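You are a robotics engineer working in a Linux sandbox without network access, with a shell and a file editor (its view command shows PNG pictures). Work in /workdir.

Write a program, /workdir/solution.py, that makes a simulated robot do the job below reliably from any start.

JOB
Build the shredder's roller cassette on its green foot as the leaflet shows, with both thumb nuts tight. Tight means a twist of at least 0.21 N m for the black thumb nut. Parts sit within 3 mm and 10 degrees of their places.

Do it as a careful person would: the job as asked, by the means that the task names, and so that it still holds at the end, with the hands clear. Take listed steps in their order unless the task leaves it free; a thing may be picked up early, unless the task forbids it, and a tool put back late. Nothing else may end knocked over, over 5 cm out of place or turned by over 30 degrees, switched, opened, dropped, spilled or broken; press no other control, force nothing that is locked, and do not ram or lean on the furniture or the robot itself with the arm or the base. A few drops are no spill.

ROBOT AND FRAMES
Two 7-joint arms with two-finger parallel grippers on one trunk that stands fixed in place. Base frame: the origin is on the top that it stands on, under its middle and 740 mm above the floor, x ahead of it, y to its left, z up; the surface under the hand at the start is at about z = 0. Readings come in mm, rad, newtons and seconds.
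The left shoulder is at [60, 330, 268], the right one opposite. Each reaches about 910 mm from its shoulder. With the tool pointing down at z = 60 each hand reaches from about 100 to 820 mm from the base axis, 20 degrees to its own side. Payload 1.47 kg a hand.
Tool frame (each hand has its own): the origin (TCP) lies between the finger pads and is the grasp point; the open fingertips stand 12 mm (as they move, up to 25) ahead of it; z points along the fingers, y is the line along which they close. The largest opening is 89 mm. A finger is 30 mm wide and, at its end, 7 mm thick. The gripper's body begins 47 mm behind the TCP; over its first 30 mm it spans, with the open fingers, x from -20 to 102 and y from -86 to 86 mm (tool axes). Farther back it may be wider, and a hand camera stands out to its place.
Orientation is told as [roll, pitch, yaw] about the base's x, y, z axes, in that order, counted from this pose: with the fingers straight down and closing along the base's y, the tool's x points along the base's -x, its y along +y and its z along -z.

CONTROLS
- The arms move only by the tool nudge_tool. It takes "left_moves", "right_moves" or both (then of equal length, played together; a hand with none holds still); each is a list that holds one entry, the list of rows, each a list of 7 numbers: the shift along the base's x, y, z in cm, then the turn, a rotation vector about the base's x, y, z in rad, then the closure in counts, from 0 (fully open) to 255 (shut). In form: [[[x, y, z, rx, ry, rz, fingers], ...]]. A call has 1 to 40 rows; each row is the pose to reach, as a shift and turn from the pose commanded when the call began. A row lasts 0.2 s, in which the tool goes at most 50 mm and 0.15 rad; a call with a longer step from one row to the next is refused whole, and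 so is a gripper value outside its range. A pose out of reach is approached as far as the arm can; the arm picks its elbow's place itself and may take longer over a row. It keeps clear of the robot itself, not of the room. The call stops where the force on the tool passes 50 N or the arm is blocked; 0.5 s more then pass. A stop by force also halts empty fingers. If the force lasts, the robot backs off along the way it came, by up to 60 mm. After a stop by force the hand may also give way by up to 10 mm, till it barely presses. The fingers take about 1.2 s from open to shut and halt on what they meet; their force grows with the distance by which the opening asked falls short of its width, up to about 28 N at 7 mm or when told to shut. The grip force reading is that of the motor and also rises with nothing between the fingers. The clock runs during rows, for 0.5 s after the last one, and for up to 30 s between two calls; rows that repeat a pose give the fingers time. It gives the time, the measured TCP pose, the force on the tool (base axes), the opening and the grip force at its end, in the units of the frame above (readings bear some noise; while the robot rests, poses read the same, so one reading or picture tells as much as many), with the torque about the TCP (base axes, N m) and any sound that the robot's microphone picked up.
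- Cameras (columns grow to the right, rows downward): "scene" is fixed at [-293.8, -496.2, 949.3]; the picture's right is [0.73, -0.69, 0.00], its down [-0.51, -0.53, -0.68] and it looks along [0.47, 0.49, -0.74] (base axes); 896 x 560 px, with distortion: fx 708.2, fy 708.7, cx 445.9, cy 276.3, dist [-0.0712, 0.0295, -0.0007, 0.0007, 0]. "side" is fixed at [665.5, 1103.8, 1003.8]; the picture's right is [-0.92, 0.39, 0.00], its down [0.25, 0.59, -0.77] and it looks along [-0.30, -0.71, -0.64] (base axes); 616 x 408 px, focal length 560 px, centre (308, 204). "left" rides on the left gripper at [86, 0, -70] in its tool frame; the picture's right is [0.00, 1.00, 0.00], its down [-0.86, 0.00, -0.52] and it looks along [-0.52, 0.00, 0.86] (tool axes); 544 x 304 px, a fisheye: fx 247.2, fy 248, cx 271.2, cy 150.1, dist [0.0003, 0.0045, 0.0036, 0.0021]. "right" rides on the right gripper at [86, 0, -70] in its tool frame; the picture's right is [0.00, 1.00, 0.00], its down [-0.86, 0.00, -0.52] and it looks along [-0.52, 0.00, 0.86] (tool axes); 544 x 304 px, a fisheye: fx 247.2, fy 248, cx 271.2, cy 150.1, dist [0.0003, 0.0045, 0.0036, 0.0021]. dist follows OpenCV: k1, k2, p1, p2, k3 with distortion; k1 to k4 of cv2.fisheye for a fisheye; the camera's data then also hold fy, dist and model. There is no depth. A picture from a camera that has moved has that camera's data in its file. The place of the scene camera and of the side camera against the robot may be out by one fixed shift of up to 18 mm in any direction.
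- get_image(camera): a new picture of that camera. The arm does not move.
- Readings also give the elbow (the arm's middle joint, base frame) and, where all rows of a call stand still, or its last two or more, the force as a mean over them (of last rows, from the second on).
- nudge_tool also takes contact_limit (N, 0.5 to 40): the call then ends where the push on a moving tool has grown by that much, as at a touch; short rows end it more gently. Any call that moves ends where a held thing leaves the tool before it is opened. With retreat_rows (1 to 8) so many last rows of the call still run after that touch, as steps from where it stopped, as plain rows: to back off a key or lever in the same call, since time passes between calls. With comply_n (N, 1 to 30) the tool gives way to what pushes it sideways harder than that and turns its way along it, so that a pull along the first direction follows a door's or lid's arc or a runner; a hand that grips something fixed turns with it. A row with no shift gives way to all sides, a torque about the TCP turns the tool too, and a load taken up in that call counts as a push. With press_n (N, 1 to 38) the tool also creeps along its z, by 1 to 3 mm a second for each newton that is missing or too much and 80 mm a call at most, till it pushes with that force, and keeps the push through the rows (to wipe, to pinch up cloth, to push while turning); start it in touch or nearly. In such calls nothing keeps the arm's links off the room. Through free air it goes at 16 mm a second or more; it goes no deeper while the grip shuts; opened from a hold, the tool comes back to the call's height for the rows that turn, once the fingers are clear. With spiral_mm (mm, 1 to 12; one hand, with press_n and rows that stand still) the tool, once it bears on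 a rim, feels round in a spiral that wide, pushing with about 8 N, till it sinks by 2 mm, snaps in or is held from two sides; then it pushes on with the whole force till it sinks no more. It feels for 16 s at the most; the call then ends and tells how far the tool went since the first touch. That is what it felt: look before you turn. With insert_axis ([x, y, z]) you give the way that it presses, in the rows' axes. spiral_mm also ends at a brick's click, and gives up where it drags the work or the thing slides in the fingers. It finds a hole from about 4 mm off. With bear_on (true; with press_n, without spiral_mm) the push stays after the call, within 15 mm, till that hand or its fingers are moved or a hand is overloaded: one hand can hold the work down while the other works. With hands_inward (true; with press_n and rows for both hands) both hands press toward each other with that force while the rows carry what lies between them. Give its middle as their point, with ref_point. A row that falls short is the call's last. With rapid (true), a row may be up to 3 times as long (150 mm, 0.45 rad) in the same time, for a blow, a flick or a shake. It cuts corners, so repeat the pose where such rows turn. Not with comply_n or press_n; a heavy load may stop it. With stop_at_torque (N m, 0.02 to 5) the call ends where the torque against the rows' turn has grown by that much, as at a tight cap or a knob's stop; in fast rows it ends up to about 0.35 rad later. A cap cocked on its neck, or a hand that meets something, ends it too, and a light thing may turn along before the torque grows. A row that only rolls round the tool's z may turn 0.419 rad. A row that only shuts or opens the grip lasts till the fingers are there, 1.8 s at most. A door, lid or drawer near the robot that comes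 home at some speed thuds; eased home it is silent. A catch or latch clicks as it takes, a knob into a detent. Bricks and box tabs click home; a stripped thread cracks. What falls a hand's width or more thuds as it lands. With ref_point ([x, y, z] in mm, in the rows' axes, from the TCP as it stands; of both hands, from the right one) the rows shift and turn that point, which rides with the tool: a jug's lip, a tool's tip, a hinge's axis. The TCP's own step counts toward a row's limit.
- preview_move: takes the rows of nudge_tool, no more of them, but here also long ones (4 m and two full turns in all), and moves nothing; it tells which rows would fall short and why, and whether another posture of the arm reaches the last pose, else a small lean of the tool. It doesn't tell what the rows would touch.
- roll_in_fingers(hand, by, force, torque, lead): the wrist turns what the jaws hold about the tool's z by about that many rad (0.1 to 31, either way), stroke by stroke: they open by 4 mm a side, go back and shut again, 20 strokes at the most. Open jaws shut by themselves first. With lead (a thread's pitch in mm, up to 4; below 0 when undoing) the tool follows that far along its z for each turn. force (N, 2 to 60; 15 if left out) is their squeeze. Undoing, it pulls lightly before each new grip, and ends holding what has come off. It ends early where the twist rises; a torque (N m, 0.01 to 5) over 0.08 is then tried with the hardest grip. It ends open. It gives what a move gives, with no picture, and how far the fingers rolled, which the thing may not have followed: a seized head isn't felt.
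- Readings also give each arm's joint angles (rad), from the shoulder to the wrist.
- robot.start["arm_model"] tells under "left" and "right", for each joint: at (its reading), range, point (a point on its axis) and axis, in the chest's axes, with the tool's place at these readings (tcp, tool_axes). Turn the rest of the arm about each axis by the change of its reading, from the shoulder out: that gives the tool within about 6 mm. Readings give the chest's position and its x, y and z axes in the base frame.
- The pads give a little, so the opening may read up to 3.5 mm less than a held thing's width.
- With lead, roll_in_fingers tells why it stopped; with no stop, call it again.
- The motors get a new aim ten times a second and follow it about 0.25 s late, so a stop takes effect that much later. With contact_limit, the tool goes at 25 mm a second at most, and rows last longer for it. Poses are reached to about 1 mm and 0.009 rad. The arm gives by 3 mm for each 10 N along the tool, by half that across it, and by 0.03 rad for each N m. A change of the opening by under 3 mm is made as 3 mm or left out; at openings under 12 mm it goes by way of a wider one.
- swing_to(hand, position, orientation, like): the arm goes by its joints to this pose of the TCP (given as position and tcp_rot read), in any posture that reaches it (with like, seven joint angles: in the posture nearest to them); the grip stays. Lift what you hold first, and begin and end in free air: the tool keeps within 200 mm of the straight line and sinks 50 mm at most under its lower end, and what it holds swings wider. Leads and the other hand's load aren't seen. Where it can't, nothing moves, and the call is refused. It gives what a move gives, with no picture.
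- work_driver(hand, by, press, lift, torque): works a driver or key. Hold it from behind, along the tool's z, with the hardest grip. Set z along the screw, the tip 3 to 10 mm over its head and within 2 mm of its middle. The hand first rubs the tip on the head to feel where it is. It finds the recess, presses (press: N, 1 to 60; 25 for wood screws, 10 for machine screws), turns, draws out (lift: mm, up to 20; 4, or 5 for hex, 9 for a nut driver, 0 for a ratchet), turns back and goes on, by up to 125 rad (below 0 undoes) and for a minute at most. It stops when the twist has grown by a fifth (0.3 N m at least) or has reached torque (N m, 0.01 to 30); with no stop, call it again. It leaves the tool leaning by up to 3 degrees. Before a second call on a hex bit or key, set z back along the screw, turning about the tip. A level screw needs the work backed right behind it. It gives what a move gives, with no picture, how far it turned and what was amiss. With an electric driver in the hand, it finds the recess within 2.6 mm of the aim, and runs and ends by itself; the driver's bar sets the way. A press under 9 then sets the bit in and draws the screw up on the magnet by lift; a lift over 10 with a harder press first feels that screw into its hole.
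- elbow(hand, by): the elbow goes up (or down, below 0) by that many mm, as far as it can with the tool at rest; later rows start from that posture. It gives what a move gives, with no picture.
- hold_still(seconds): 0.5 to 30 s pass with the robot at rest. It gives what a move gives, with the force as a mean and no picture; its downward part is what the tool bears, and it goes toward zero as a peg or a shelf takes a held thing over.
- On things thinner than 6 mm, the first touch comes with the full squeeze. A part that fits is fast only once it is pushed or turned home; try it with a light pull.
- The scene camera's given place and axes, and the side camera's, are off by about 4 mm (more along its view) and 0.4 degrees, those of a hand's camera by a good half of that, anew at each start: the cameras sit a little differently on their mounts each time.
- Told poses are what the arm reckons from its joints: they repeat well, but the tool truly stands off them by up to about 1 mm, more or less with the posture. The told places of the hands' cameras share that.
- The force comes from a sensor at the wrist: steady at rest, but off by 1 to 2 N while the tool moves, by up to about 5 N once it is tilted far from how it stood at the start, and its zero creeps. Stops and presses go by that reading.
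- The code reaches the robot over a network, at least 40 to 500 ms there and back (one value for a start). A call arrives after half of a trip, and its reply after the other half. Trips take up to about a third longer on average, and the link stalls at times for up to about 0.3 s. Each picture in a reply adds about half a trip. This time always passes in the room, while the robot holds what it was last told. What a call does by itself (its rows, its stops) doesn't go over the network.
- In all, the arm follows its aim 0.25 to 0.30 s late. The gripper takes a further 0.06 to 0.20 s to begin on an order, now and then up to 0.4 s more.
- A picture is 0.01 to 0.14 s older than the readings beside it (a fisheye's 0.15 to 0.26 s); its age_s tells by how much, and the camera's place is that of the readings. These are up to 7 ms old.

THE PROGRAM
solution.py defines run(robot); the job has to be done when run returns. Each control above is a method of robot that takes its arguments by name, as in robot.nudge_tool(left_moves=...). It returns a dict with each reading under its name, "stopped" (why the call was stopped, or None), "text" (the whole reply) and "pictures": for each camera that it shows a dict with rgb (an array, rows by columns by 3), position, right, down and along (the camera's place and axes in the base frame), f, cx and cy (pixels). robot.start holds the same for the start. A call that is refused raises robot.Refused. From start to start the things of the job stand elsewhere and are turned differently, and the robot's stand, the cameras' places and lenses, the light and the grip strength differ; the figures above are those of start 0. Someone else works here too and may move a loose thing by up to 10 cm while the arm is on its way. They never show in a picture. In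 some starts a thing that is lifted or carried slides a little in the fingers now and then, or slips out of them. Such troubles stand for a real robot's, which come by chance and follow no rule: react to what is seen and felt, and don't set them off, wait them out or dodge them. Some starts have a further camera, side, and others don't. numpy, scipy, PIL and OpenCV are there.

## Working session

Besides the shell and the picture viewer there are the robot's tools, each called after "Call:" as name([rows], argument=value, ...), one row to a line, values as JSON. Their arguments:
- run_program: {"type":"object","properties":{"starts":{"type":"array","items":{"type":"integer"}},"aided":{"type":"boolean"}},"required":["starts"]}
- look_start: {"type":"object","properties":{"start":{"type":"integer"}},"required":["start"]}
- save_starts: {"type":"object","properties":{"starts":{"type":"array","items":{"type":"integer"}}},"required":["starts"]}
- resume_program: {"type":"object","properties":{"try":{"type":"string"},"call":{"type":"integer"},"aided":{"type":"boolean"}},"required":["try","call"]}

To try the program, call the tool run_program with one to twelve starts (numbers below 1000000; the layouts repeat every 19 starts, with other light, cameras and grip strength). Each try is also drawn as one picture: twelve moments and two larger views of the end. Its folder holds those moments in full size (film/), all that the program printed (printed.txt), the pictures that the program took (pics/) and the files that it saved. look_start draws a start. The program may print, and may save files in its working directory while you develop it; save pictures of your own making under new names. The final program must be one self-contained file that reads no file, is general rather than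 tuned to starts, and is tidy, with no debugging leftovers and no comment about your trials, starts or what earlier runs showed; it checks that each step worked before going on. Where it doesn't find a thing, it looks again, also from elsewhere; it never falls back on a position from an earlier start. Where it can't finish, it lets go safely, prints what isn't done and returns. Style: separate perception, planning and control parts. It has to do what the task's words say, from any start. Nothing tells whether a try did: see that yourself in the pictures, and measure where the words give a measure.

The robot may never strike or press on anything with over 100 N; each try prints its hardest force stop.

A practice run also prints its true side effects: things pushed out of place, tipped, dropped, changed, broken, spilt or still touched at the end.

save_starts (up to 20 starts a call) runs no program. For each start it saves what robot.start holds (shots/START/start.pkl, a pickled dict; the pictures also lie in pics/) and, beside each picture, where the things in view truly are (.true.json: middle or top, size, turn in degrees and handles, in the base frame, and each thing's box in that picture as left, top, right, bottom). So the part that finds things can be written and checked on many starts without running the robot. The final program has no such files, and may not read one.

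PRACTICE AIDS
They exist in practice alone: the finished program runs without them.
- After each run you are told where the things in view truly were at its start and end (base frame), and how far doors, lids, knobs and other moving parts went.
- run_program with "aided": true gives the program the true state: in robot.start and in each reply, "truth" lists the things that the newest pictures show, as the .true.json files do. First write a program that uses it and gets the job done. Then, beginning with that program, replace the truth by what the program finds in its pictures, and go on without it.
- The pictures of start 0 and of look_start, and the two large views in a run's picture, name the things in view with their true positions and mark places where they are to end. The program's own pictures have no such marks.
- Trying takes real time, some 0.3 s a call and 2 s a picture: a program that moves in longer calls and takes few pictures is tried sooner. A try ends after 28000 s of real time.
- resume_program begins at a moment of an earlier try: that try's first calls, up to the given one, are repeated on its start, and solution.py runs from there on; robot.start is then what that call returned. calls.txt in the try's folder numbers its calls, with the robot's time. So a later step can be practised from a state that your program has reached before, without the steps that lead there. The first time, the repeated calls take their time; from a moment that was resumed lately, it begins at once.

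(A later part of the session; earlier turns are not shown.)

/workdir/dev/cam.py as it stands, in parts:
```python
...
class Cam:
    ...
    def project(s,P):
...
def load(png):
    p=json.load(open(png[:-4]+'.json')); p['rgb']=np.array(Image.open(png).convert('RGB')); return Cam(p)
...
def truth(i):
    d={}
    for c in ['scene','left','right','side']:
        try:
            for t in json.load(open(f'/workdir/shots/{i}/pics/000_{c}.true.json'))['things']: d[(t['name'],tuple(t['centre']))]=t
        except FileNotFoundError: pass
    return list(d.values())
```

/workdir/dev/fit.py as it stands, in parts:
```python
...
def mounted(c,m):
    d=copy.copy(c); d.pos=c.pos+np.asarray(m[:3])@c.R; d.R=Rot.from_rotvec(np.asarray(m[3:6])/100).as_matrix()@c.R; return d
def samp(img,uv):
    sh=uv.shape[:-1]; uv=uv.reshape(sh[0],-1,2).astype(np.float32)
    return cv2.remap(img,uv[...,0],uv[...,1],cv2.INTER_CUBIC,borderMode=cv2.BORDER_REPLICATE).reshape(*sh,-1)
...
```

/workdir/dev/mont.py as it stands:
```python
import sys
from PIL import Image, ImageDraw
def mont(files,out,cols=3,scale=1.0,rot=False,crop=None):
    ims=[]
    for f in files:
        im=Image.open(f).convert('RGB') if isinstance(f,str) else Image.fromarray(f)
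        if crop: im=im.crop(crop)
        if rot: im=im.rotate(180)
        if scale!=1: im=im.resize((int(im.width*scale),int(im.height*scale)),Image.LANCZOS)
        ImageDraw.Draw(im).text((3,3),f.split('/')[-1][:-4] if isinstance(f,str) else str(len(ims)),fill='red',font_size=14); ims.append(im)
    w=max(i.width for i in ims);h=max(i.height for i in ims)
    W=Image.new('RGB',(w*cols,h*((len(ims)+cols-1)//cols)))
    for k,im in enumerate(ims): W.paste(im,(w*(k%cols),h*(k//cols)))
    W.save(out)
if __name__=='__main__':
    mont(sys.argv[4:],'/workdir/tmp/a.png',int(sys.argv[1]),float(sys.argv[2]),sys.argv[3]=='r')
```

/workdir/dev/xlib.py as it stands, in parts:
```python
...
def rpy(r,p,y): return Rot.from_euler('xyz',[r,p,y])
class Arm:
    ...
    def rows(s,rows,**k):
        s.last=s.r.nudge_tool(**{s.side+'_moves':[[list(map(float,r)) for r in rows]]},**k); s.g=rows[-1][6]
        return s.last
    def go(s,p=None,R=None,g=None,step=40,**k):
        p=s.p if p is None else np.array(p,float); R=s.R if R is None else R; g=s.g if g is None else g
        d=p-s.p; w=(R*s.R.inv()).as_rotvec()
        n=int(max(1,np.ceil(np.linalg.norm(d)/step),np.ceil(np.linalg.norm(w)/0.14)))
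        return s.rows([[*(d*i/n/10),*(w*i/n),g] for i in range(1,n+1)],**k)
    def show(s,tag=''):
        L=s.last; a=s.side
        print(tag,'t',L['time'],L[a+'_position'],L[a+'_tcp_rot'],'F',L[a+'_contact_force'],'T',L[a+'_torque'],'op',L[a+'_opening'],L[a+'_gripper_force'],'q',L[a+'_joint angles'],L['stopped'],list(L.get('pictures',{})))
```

```bash
cd /workdir
cat > dev/x6.py <<'E'
def run(robot):
    L=Arm(robot,'left'); Rr=Arm(robot,'right')
    Rr.go([330,-150,300],rpy(0,0,0)); L.last=Rr.last
    L.go([330,200,330],rpy(0,0,1.57)); L.go([330,200,330],rpy(0,0,3.1)); L.go([330,200,330],rpy(0,0,4.712)); L.go([330,130,330],rpy(0,0,4.712)*rpy(0,-0.9,0)); L.show(); Rr.last=L.last
    for yaw,g in ((0,0),(-1.571,0),(-1.571,160)):
        Rr.go([330,-150,300],rpy(0,0,yaw),g=g); Rr.rows([[0]*6+[g]]); Rr.show(); robot.get_image(camera='left')
    robot.get_image(camera='scene')
E
cat dev/xlib.py dev/x6.py > solution.py
```

```text
(no output)
```

Call:
run_program(starts=[0], aided=true)

```text
start 0: the program ran to its end; ended at 22 s after 15 calls; force stops 0; side effects: none; picture: runs/007_start0/film.png
truly, at the start (base frame, mm): cream gear middle [85.0, 229.0, 6.0], turned -28.0 degrees; cream gear middle [221.0, 192.0, 6.0], turned 31.0 degrees; black gear cover middle [328.0, -205.0, 4.0], turned 63.0 degrees; ribbed steel ring middle [348.0, 259.0, 6.0], turned 106.0 degrees; blue spacer middle [406.0, -399.0, 6.0], turned 70.0 degrees; ribbed steel ring middle [490.0, 148.0, 6.0], turned -27.0 degrees; blue spacer middle [209.0, 62.0, 6.0], turned 166.0 degrees; ribbed steel ring middle [386.0, 449.0, 6.0], turned 128.0 degrees; blue spacer middle [498.0, -25.0, 6.0], turned 37.0 degrees; ribbed steel ring middle [318.0, 161.0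, 6.0], turned 164.0 degrees; blue spacer middle [395.0, -346.0, 6.0], turned -3.0 degrees; ribbed steel ring middle [590.0, 297.0, 6.0], turned -157.0 degrees; blue spacer middle [184.0, -322.0, 6.0], turned -58.0 degrees; green end plate middle [555.0, -322.0, 5.0], turned -67.0 degrees; bronze bush middle [248.0, 8.0, 9.0], turned 155.0 degrees; bronze bush middle [503.0, 242.0, 9.0], turned 34.0 degrees
truly, at the end (base frame, mm): cream gear middle [85.0, 229.0, 6.0], turned -28.0 degrees; cream gear middle [221.0, 192.0, 6.0], turned 31.0 degrees; black gear cover middle [328.0, -205.0, 4.0], turned 63.0 degrees; ribbed steel ring middle [348.0, 259.0, 6.0], turned 106.0 degrees; blue spacer middle [406.0, -399.0, 6.0], turned 70.0 degrees; ribbed steel ring middle [490.0, 148.0, 6.0], turned -27.0 degrees; blue spacer middle [209.0, 62.0, 6.0], turned 166.0 degrees; ribbed steel ring middle [386.0, 449.0, 6.0], turned 128.0 degrees; blue spacer middle [498.0, -25.0, 6.0], turned 37.0 degrees; ribbed steel ring middle [318.0, 161.0, 6.0], turned 164.0 degrees; blue spacer middle [395.0, -346.0, 6.0], turned -3.0 degrees; ribbed steel ring middle [590.0, 297.0, 6.0], turned -157.0 degrees; blue spacer middle [184.0, -322.0, 6.0], turned -58.0 degrees; green end plate middle [555.0, -322.0, 5.0], turned -67.0 degrees; bronze bush middle [248.0, 8.0, 9.0], turned 155.0 degrees; bronze bush middle [503.0, 242.0, 9.0], turned 34.0 degrees
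 t 12.8 [329.7, 130.0, 329.8] [0.003, -0.899, -1.575] F [0.6, 0.9, 1.3] T [0.06, 0.06, -0.08] op 88.7 0.0 q [-0.335, -0.757, 0.284, 2.571, 1.08, 1.545, 1.258] None []
 t 14.6 [330.3, -149.5, 300.0] [0.0, 0.0, 0.0] F [0.0, 0.1, -0.1] T [-0.02, -0.01, 0.0] op 88.7 0.1 q [1.424, -0.686, -0.62, 2.304, -0.379, 1.435, -2.168] None []
 t 18.9 [329.6, -149.8, 300.1] [-0.002, 0.0, -1.574] F [-0.1, 0.1, 0.2] T [-0.02, -0.02, 0.0] op 88.7 0.2 q [1.026, -0.567, -0.34, 2.32, -0.183, 1.368, -0.792] None []
 t 21.4 [330.3, -150.5, 299.9] [-0.002, -0.002, -1.565] F [0.2, 0.4, 0.4] T [-0.06, 0.02, 0.01] op 32.8 0.0 q [1.026, -0.567, -0.342, 2.318, -0.185, 1.368, -0.803] None []
```

```bash
cd /workdir/dev; d=$(ls -d ../runs/* | tail -1); python3 -c "
from fit import *
import glob
ims=[]
for f in sorted(glob.glob('$d/pics/*left.png'))[1:]:
    c=mounted(load(f),[-2.56,0.52,2.1,-0.1,-0.32,0.51])
    xs=np.arange(130,-130,-0.4); zs=np.arange(240,-40,-0.4)
    Z,X=np.meshgrid(zs,xs,indexing='ij'); uv=c.project(np.stack([X+330,np.full_like(X,-150),Z+300],-1)).astype(np.float32)
    im=cv2.remap(c.rgb,uv[...,0],uv[...,1],cv2.INTER_CUBIC); im=(255*(im/255)**0.7).astype(np.uint8)
    for z in range(-20,240,20):
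        r=int((240-z)*2.5); cv2.line(im,(0,r),(1760,r),(255,0,0),1); cv2.putText(im,str(z),(2,r),0,0.5,(255,0,0),1)
    for y in range(-120,121,20):
        r=int((130-y)*2.5); cv2.line(im,(r,0),(r,700),(255,0,0),1); cv2.putText(im,str(y),(r-10,695),0,0.45,(255,0,0),1)
    ims.append(im); print(c.pos)
Image.fromarray(np.hstack(ims)).save('../tmp/a.png')
"
```

```text
[327.23841547 236.55135494 306.83581589]
[327.23848329 236.55122096 306.83533116]
[327.23848301 236.55124464 306.83554421]
```

View /workdir/tmp/a.png

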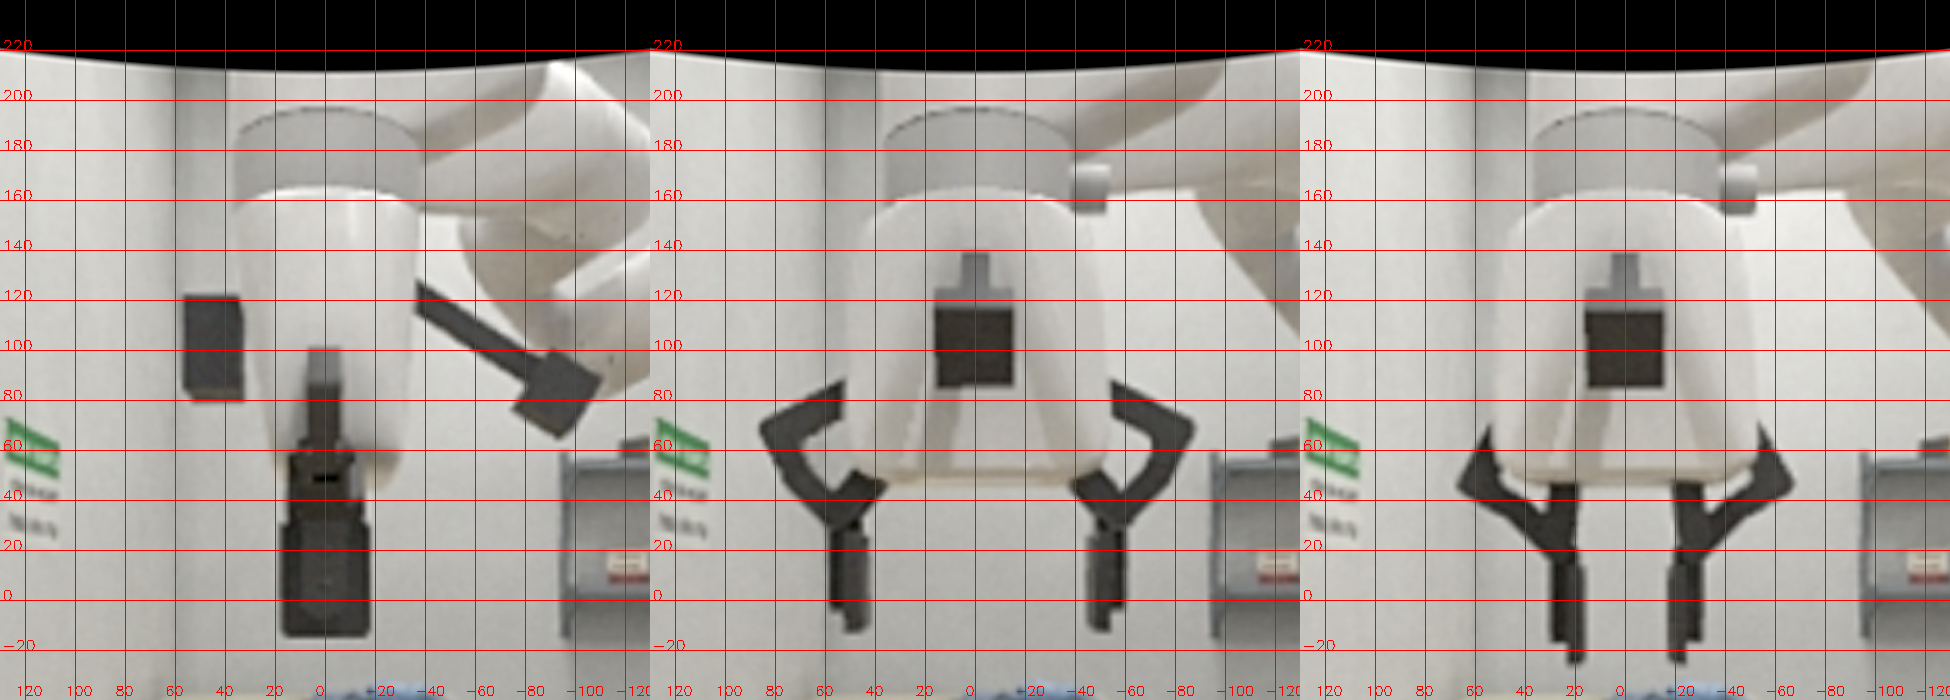

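```bash
cd /workdir
cd dev; python3 -c "
from fit import *
import collections
D=collections.defaultdict(list); Wd=[]
for i in range(19):
  for cn in ('left','right'):
    c=load(f'../shots/{i}/pics/000_{cn}.png'); im=np.log(cv2.GaussianBlur(c.rgb.astype(np.float32),(0,0),0.5)+4)
    f=np.dstack([im[...,0]-im[...,1],im[...,2]-im[...,1],im[...,1]])
    for t in truth(i):
        P=np.array(t['centre'],float); P[2]=t['foot_top_z'][1]
        uv=c.project(P)
        if not(60<uv[0]<480 and 15<uv[1]<170): continue
        a=np.linspace(0,6.28,24); r={'cream gear':14,'ribbed steel ring':18,'blue spacer':11,'bronze bush':8.5}.get(t['name'],15)
        ring=lambda r,z:np.stack([P[0]+r*np.cos(a),P[1]+r*np.sin(a),0*a+z],1)
        v=np.median(samp(f,c.project(ring(r,P[2]))[None])[0],0); w=np.median(samp(f,c.project(ring(55,0))[None])[0],0)
        D[t['name']].append(v-w); Wd.append([*w,i])
np.set_printoptions(precision=2,suppress=True)
for k,v in D.items(): print(k,len(v),*[np.percentile(np.array(v)[:,j],[1,10,50,90,99]) for j in range(3)])
Wd=np.array(Wd)
for i in range(19): print(i,np.median(Wd[Wd[:,3]==i],0),end=' ')
"; cd ..; python3 dev/mont.py 4 0.85 r $(for i in 1 5 7 9 11 12 15 16; do echo shots/$i/pics/000_left.png shots/$i/pics/000_right.png; done)
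```

```text
ribbed steel ring 77 [-0.18 -0.18 -0.17 -0.16 -0.13] [0.27 0.3  0.32 0.33 0.35] [-0.03  0.06  0.17  0.33  0.54]
blue spacer 110 [-0.51 -0.48 -0.4  -0.3  -0.08] [0.26 0.66 0.77 0.82 0.84] [-0.62 -0.53 -0.41 -0.32 -0.15]
green end plate 30 [-0.69 -0.67 -0.65 -0.58 -0.37] [-0.16 -0.16 -0.15 -0.1  -0.09] [-0.12 -0.11 -0.07 -0.01  0.  ]
bronze bush 44 [0.07 0.13 0.18 0.21 0.23] [-0.44 -0.38 -0.33 -0.22 -0.07] [-0.39 -0.33 -0.18 -0.    0.19]
black gear cover 11 [-0.16 -0.15 -0.14 -0.13 -0.13] [0.27 0.29 0.3  0.31 0.31] [-0.84 -0.79 -0.7  -0.63 -0.61]
cream gear 29 [-0.13 -0.13 -0.12 -0.11 -0.1 ] [0.14 0.15 0.16 0.17 0.18] [0.27 0.39 0.43 0.48 0.51]
0 [ 0.14 -0.31  4.82  0.  ] 1 [ 0.17 -0.36  4.93  1.  ] 2 [ 0.07 -0.21  4.99  2.  ] 3 [ 0.18 -0.31  4.95  3.  ] 4 [ 0.1  -0.26  4.93  4.  ] 5 [ 0.15 -0.33  4.72  5.  ] 6 [ 0.12 -0.34  4.92  6.  ] 7 [ 0.15 -0.32  4.78  7.  ] 8 [ 0.18 -0.35  4.82  8.  ] 9 [ 0.15 -0.29  4.85  9.  ] 10 [ 0.11 -0.29  4.82 10.  ] 11 [ 0.11 -0.26  4.85 11.  ] 12 [ 0.1  -0.25  4.98 12.  ] 13 [ 0.07 -0.28  5.02 13.  ] 14 [ 0.13 -0.29  4.71 14.  ] 15 [ 0.17 -0.31  4.69 15.  ] 16 [ 0.08 -0.22  4.78 16.  ] 17 [ 0.13 -0.18  4.73 17.  ] 18 [ 0.13 -0.28  4.82 18.  ] 
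```

View /workdir/tmp/a.png

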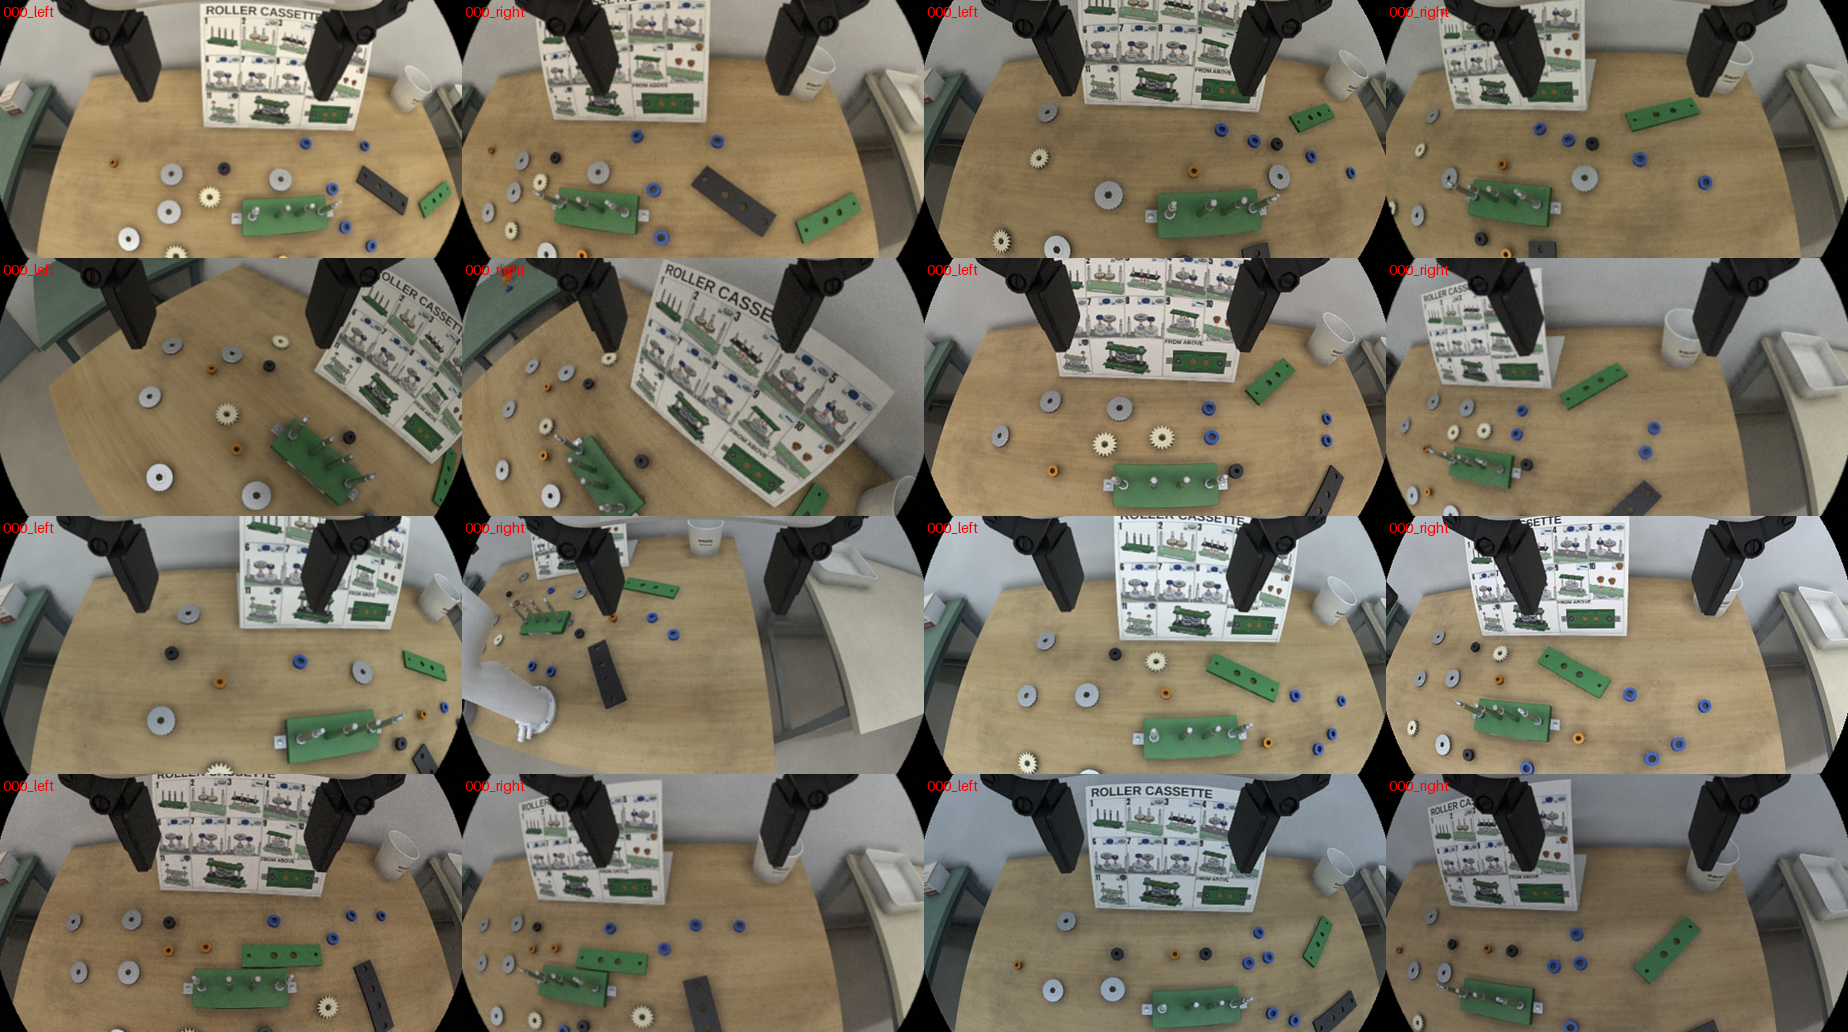

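```bash
cd /workdir; ls; cat dev/cam.py dev/fit.py dev/xlib.py; cat dev/x6.py
```

```text
dev
pics
runs
shots
solution.py
start0
tmp
import numpy as np, cv2, json, pickle
from PIL import Image
class Cam:
    def __init__(s, p):
        s.rgb=np.asarray(p['rgb']) if 'rgb' in p else None
        s.pos=np.array(p['position'],float)
        R=np.array([p['right'],p['down'],p['along']],float)
        u,_,vt=np.linalg.svd(R); s.R=u@vt
        s.fx=p['f']; s.fy=p.get('fy',p['f']); s.cx=p['cx']; s.cy=p['cy']
        s.model=p.get('model'); s.dist=np.array(p.get('dist',[0]*5),float)
    def project(s,P):
        q=(np.asarray(P,float)-s.pos)@s.R.T
        x,y,z=q[...,0],q[...,1],q[...,2]
        if s.model=='fisheye':
            r=np.hypot(x,y)+1e-12; t=np.arctan2(r,z); k=s.dist; t2=t*t
            d=t*(1+t2*(k[0]+t2*(k[1]+t2*(k[2]+t2*k[3]))))/r
            a,b=x*d,y*d
        else:
            a,b=x/z,y/z; k1,k2,p1,p2,k3=s.dist; r2=a*a+b*b; g=1+r2*(k1+r2*(k2+r2*k3))
            a,b=a*g+2*p1*a*b+p2*(r2+2*a*a), b*g+p1*(r2+2*b*b)+2*p2*a*b
        return np.stack([s.fx*a+s.cx,s.fy*b+s.cy],-1)
    def rays(s,uv):
        uv=np.asarray(uv,float); a=(uv[...,0]-s.cx)/s.fx; b=(uv[...,1]-s.cy)/s.fy
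        if s.model=='fisheye':
            d=np.hypot(a,b)+1e-12; t=d.copy(); k=s.dist
            for _ in range(8):
                t2=t*t; t=d/(1+t2*(k[0]+t2*(k[1]+t2*(k[2]+t2*k[3]))))
            q=np.stack([a/d*np.sin(t),b/d*np.sin(t),np.cos(t)],-1)
        else:
            k1,k2,p1,p2,k3=s.dist; x,y=a.copy(),b.copy()
            for _ in range(10):
                r2=x*x+y*y; g=1+r2*(k1+r2*(k2+r2*k3))
                x,y=(a-2*p1*x*y-p2*(r2+2*x*x))/g,(b-p1*(r2+2*y*y)-2*p2*x*y)/g
            q=np.stack([x,y,np.ones_like(x)],-1); q/=np.linalg.norm(q,axis=-1,keepdims=True)
        return q@s.R
    def plane(s,uv,z):
        r=s.rays(uv); return s.pos+r*((z-s.pos[2])/r[...,2])[...,None]
    def ortho(s,c,z,half,res,interp=cv2.INTER_CUBIC):
        hx,hy=(half,half) if np.isscalar(half) else half
        xs=c[0]+np.arange(hx,-hx-1e-6,-res); ys=c[1]+np.arange(hy,-hy-1e-6,-res)
        X,Y=np.meshgrid(xs,ys,indexing='ij'); uv=s.project(np.stack([X,Y,np.full_like(X,z)],-1)).astype(np.float32)
        return cv2.remap(s.rgb,uv[...,0],uv[...,1],interp)
def load(png):
    p=json.load(open(png[:-4]+'.json')); p['rgb']=np.array(Image.open(png).convert('RGB')); return Cam(p)
def tri(cams,uvs):
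    A=np.zeros((3,3));b=np.zeros(3)
    for c,uv in zip(cams,uvs):
        r=c.rays(uv); M=np.eye(3)-np.outer(r,r); A+=M; b+=M@c.pos
    return np.linalg.solve(A,b)
def truth(i):
    d={}
    for c in ['scene','left','right','side']:
        try:
            for t in json.load(open(f'/workdir/shots/{i}/pics/000_{c}.true.json'))['things']: d[(t['name'],tuple(t['centre']))]=t
        except FileNotFoundError: pass
    return list(d.values())
from cam import *
import copy
from scipy.spatial.transform import Rotation as Rot
from scipy.optimize import least_squares
def mounted(c,m):
    d=copy.copy(c); d.pos=c.pos+np.asarray(m[:3])@c.R; d.R=Rot.from_rotvec(np.asarray(m[3:6])/100).as_matrix()@c.R; return d
def samp(img,uv):
    sh=uv.shape[:-1]; uv=uv.reshape(sh[0],-1,2).astype(np.float32)
    return cv2.remap(img,uv[...,0],uv[...,1],cv2.INTER_CUBIC,borderMode=cv2.BORDER_REPLICATE).reshape(*sh,-1)
def edges(c,P,T,reach):
    if not hasattr(c,'fl'): c.fl=cv2.GaussianBlur(c.rgb.astype(np.float32),(0,0),0.6)
    p=c.project(P); t=c.project(P+0.1*T)-p; t/=np.linalg.norm(t,axis=1,keepdims=True); n=np.stack([t[:,1],-t[:,0]],1)
    s=np.arange(-reach-1,reach+1.01,0.25)
    prof=sum(samp(c.fl,p[:,None]+s[None,:,None]*n[:,None]+k*t[:,None]) for k in (-1,0,1))/3
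    g=np.linalg.norm(prof[:,4:]-prof[:,:-4],axis=2); s=s[2:-2]
    pk=(g[:,1:-1]>=g[:,:-2])&(g[:,1:-1]>g[:,2:])
    sc=np.where(pk,g[:,1:-1]*np.exp(-0.5*(s[1:-1]/reach/0.8)**2),0); i=sc.argmax(1)+1; r=np.arange(len(p))
    a,b,d=g[r,i-1],g[r,i],g[r,i+1]; off=s[i]+0.25*0.5*(a-d)/np.minimum(a-2*b+d,-1e-6)
    h,w=c.rgb.shape[:2]
    ok=(sc.max(1)>4)&(p[:,0]>4)&(p[:,0]<w-5)&(p[:,1]>4)&(p[:,1]<h-5)
    return p+off[:,None]*n,n,ok,b
def draw(c,pts,z=3,cols=((255,0,0),(0,255,255))):
    im=cv2.resize(c.rgb,None,fx=z,fy=z,interpolation=cv2.INTER_CUBIC)
    for P,col in zip(pts,cols):
        for q in P: cv2.circle(im,(int(((q[0]+.5)*z-.5)*16),int(((q[1]+.5)*z-.5)*16)),14,col,-1,cv2.LINE_AA,4)
    return im
import numpy as np
from scipy.spatial.transform import Rotation as Rot
D=np.diag([-1.,1.,-1.])
def rpy(r,p,y): return Rot.from_euler('xyz',[r,p,y])
class Arm:
    def __init__(s,robot,side):
        s.r=robot; s.side=side; s.last=robot.start; s.g=0
    @property
    def p(s): return np.array(s.last[s.side+'_position'],float)
    @property
    def R(s): return Rot.from_euler('xyz',s.last[s.side+'_tcp_rot'])
    @property
    def F(s): return np.array(s.last[s.side+'_contact_force'],float)
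    def rows(s,rows,**k):
        s.last=s.r.nudge_tool(**{s.side+'_moves':[[list(map(float,r)) for r in rows]]},**k); s.g=rows[-1][6]
        return s.last
    def go(s,p=None,R=None,g=None,step=40,**k):
        p=s.p if p is None else np.array(p,float); R=s.R if R is None else R; g=s.g if g is None else g
        d=p-s.p; w=(R*s.R.inv()).as_rotvec()
        n=int(max(1,np.ceil(np.linalg.norm(d)/step),np.ceil(np.linalg.norm(w)/0.14)))
        return s.rows([[*(d*i/n/10),*(w*i/n),g] for i in range(1,n+1)],**k)
    def show(s,tag=''):
        L=s.last; a=s.side
        print(tag,'t',L['time'],L[a+'_position'],L[a+'_tcp_rot'],'F',L[a+'_contact_force'],'T',L[a+'_torque'],'op',L[a+'_opening'],L[a+'_gripper_force'],'q',L[a+'_joint angles'],L['stopped'],list(L.get('pictures',{})))
def run(robot):
    L=Arm(robot,'left'); Rr=Arm(robot,'right')
    Rr.go([330,-150,300],rpy(0,0,0)); L.last=Rr.last
    L.go([330,200,330],rpy(0,0,1.57)); L.go([330,200,330],rpy(0,0,3.1)); L.go([330,200,330],rpy(0,0,4.712)); L.go([330,130,330],rpy(0,0,4.712)*rpy(0,-0.9,0)); L.show(); Rr.last=L.last
    for yaw,g in ((0,0),(-1.571,0),(-1.571,160)):
        Rr.go([330,-150,300],rpy(0,0,yaw),g=g); Rr.rows([[0]*6+[g]]); Rr.show(); robot.get_image(camera='left')
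    robot.get_image(camera='scene')
```

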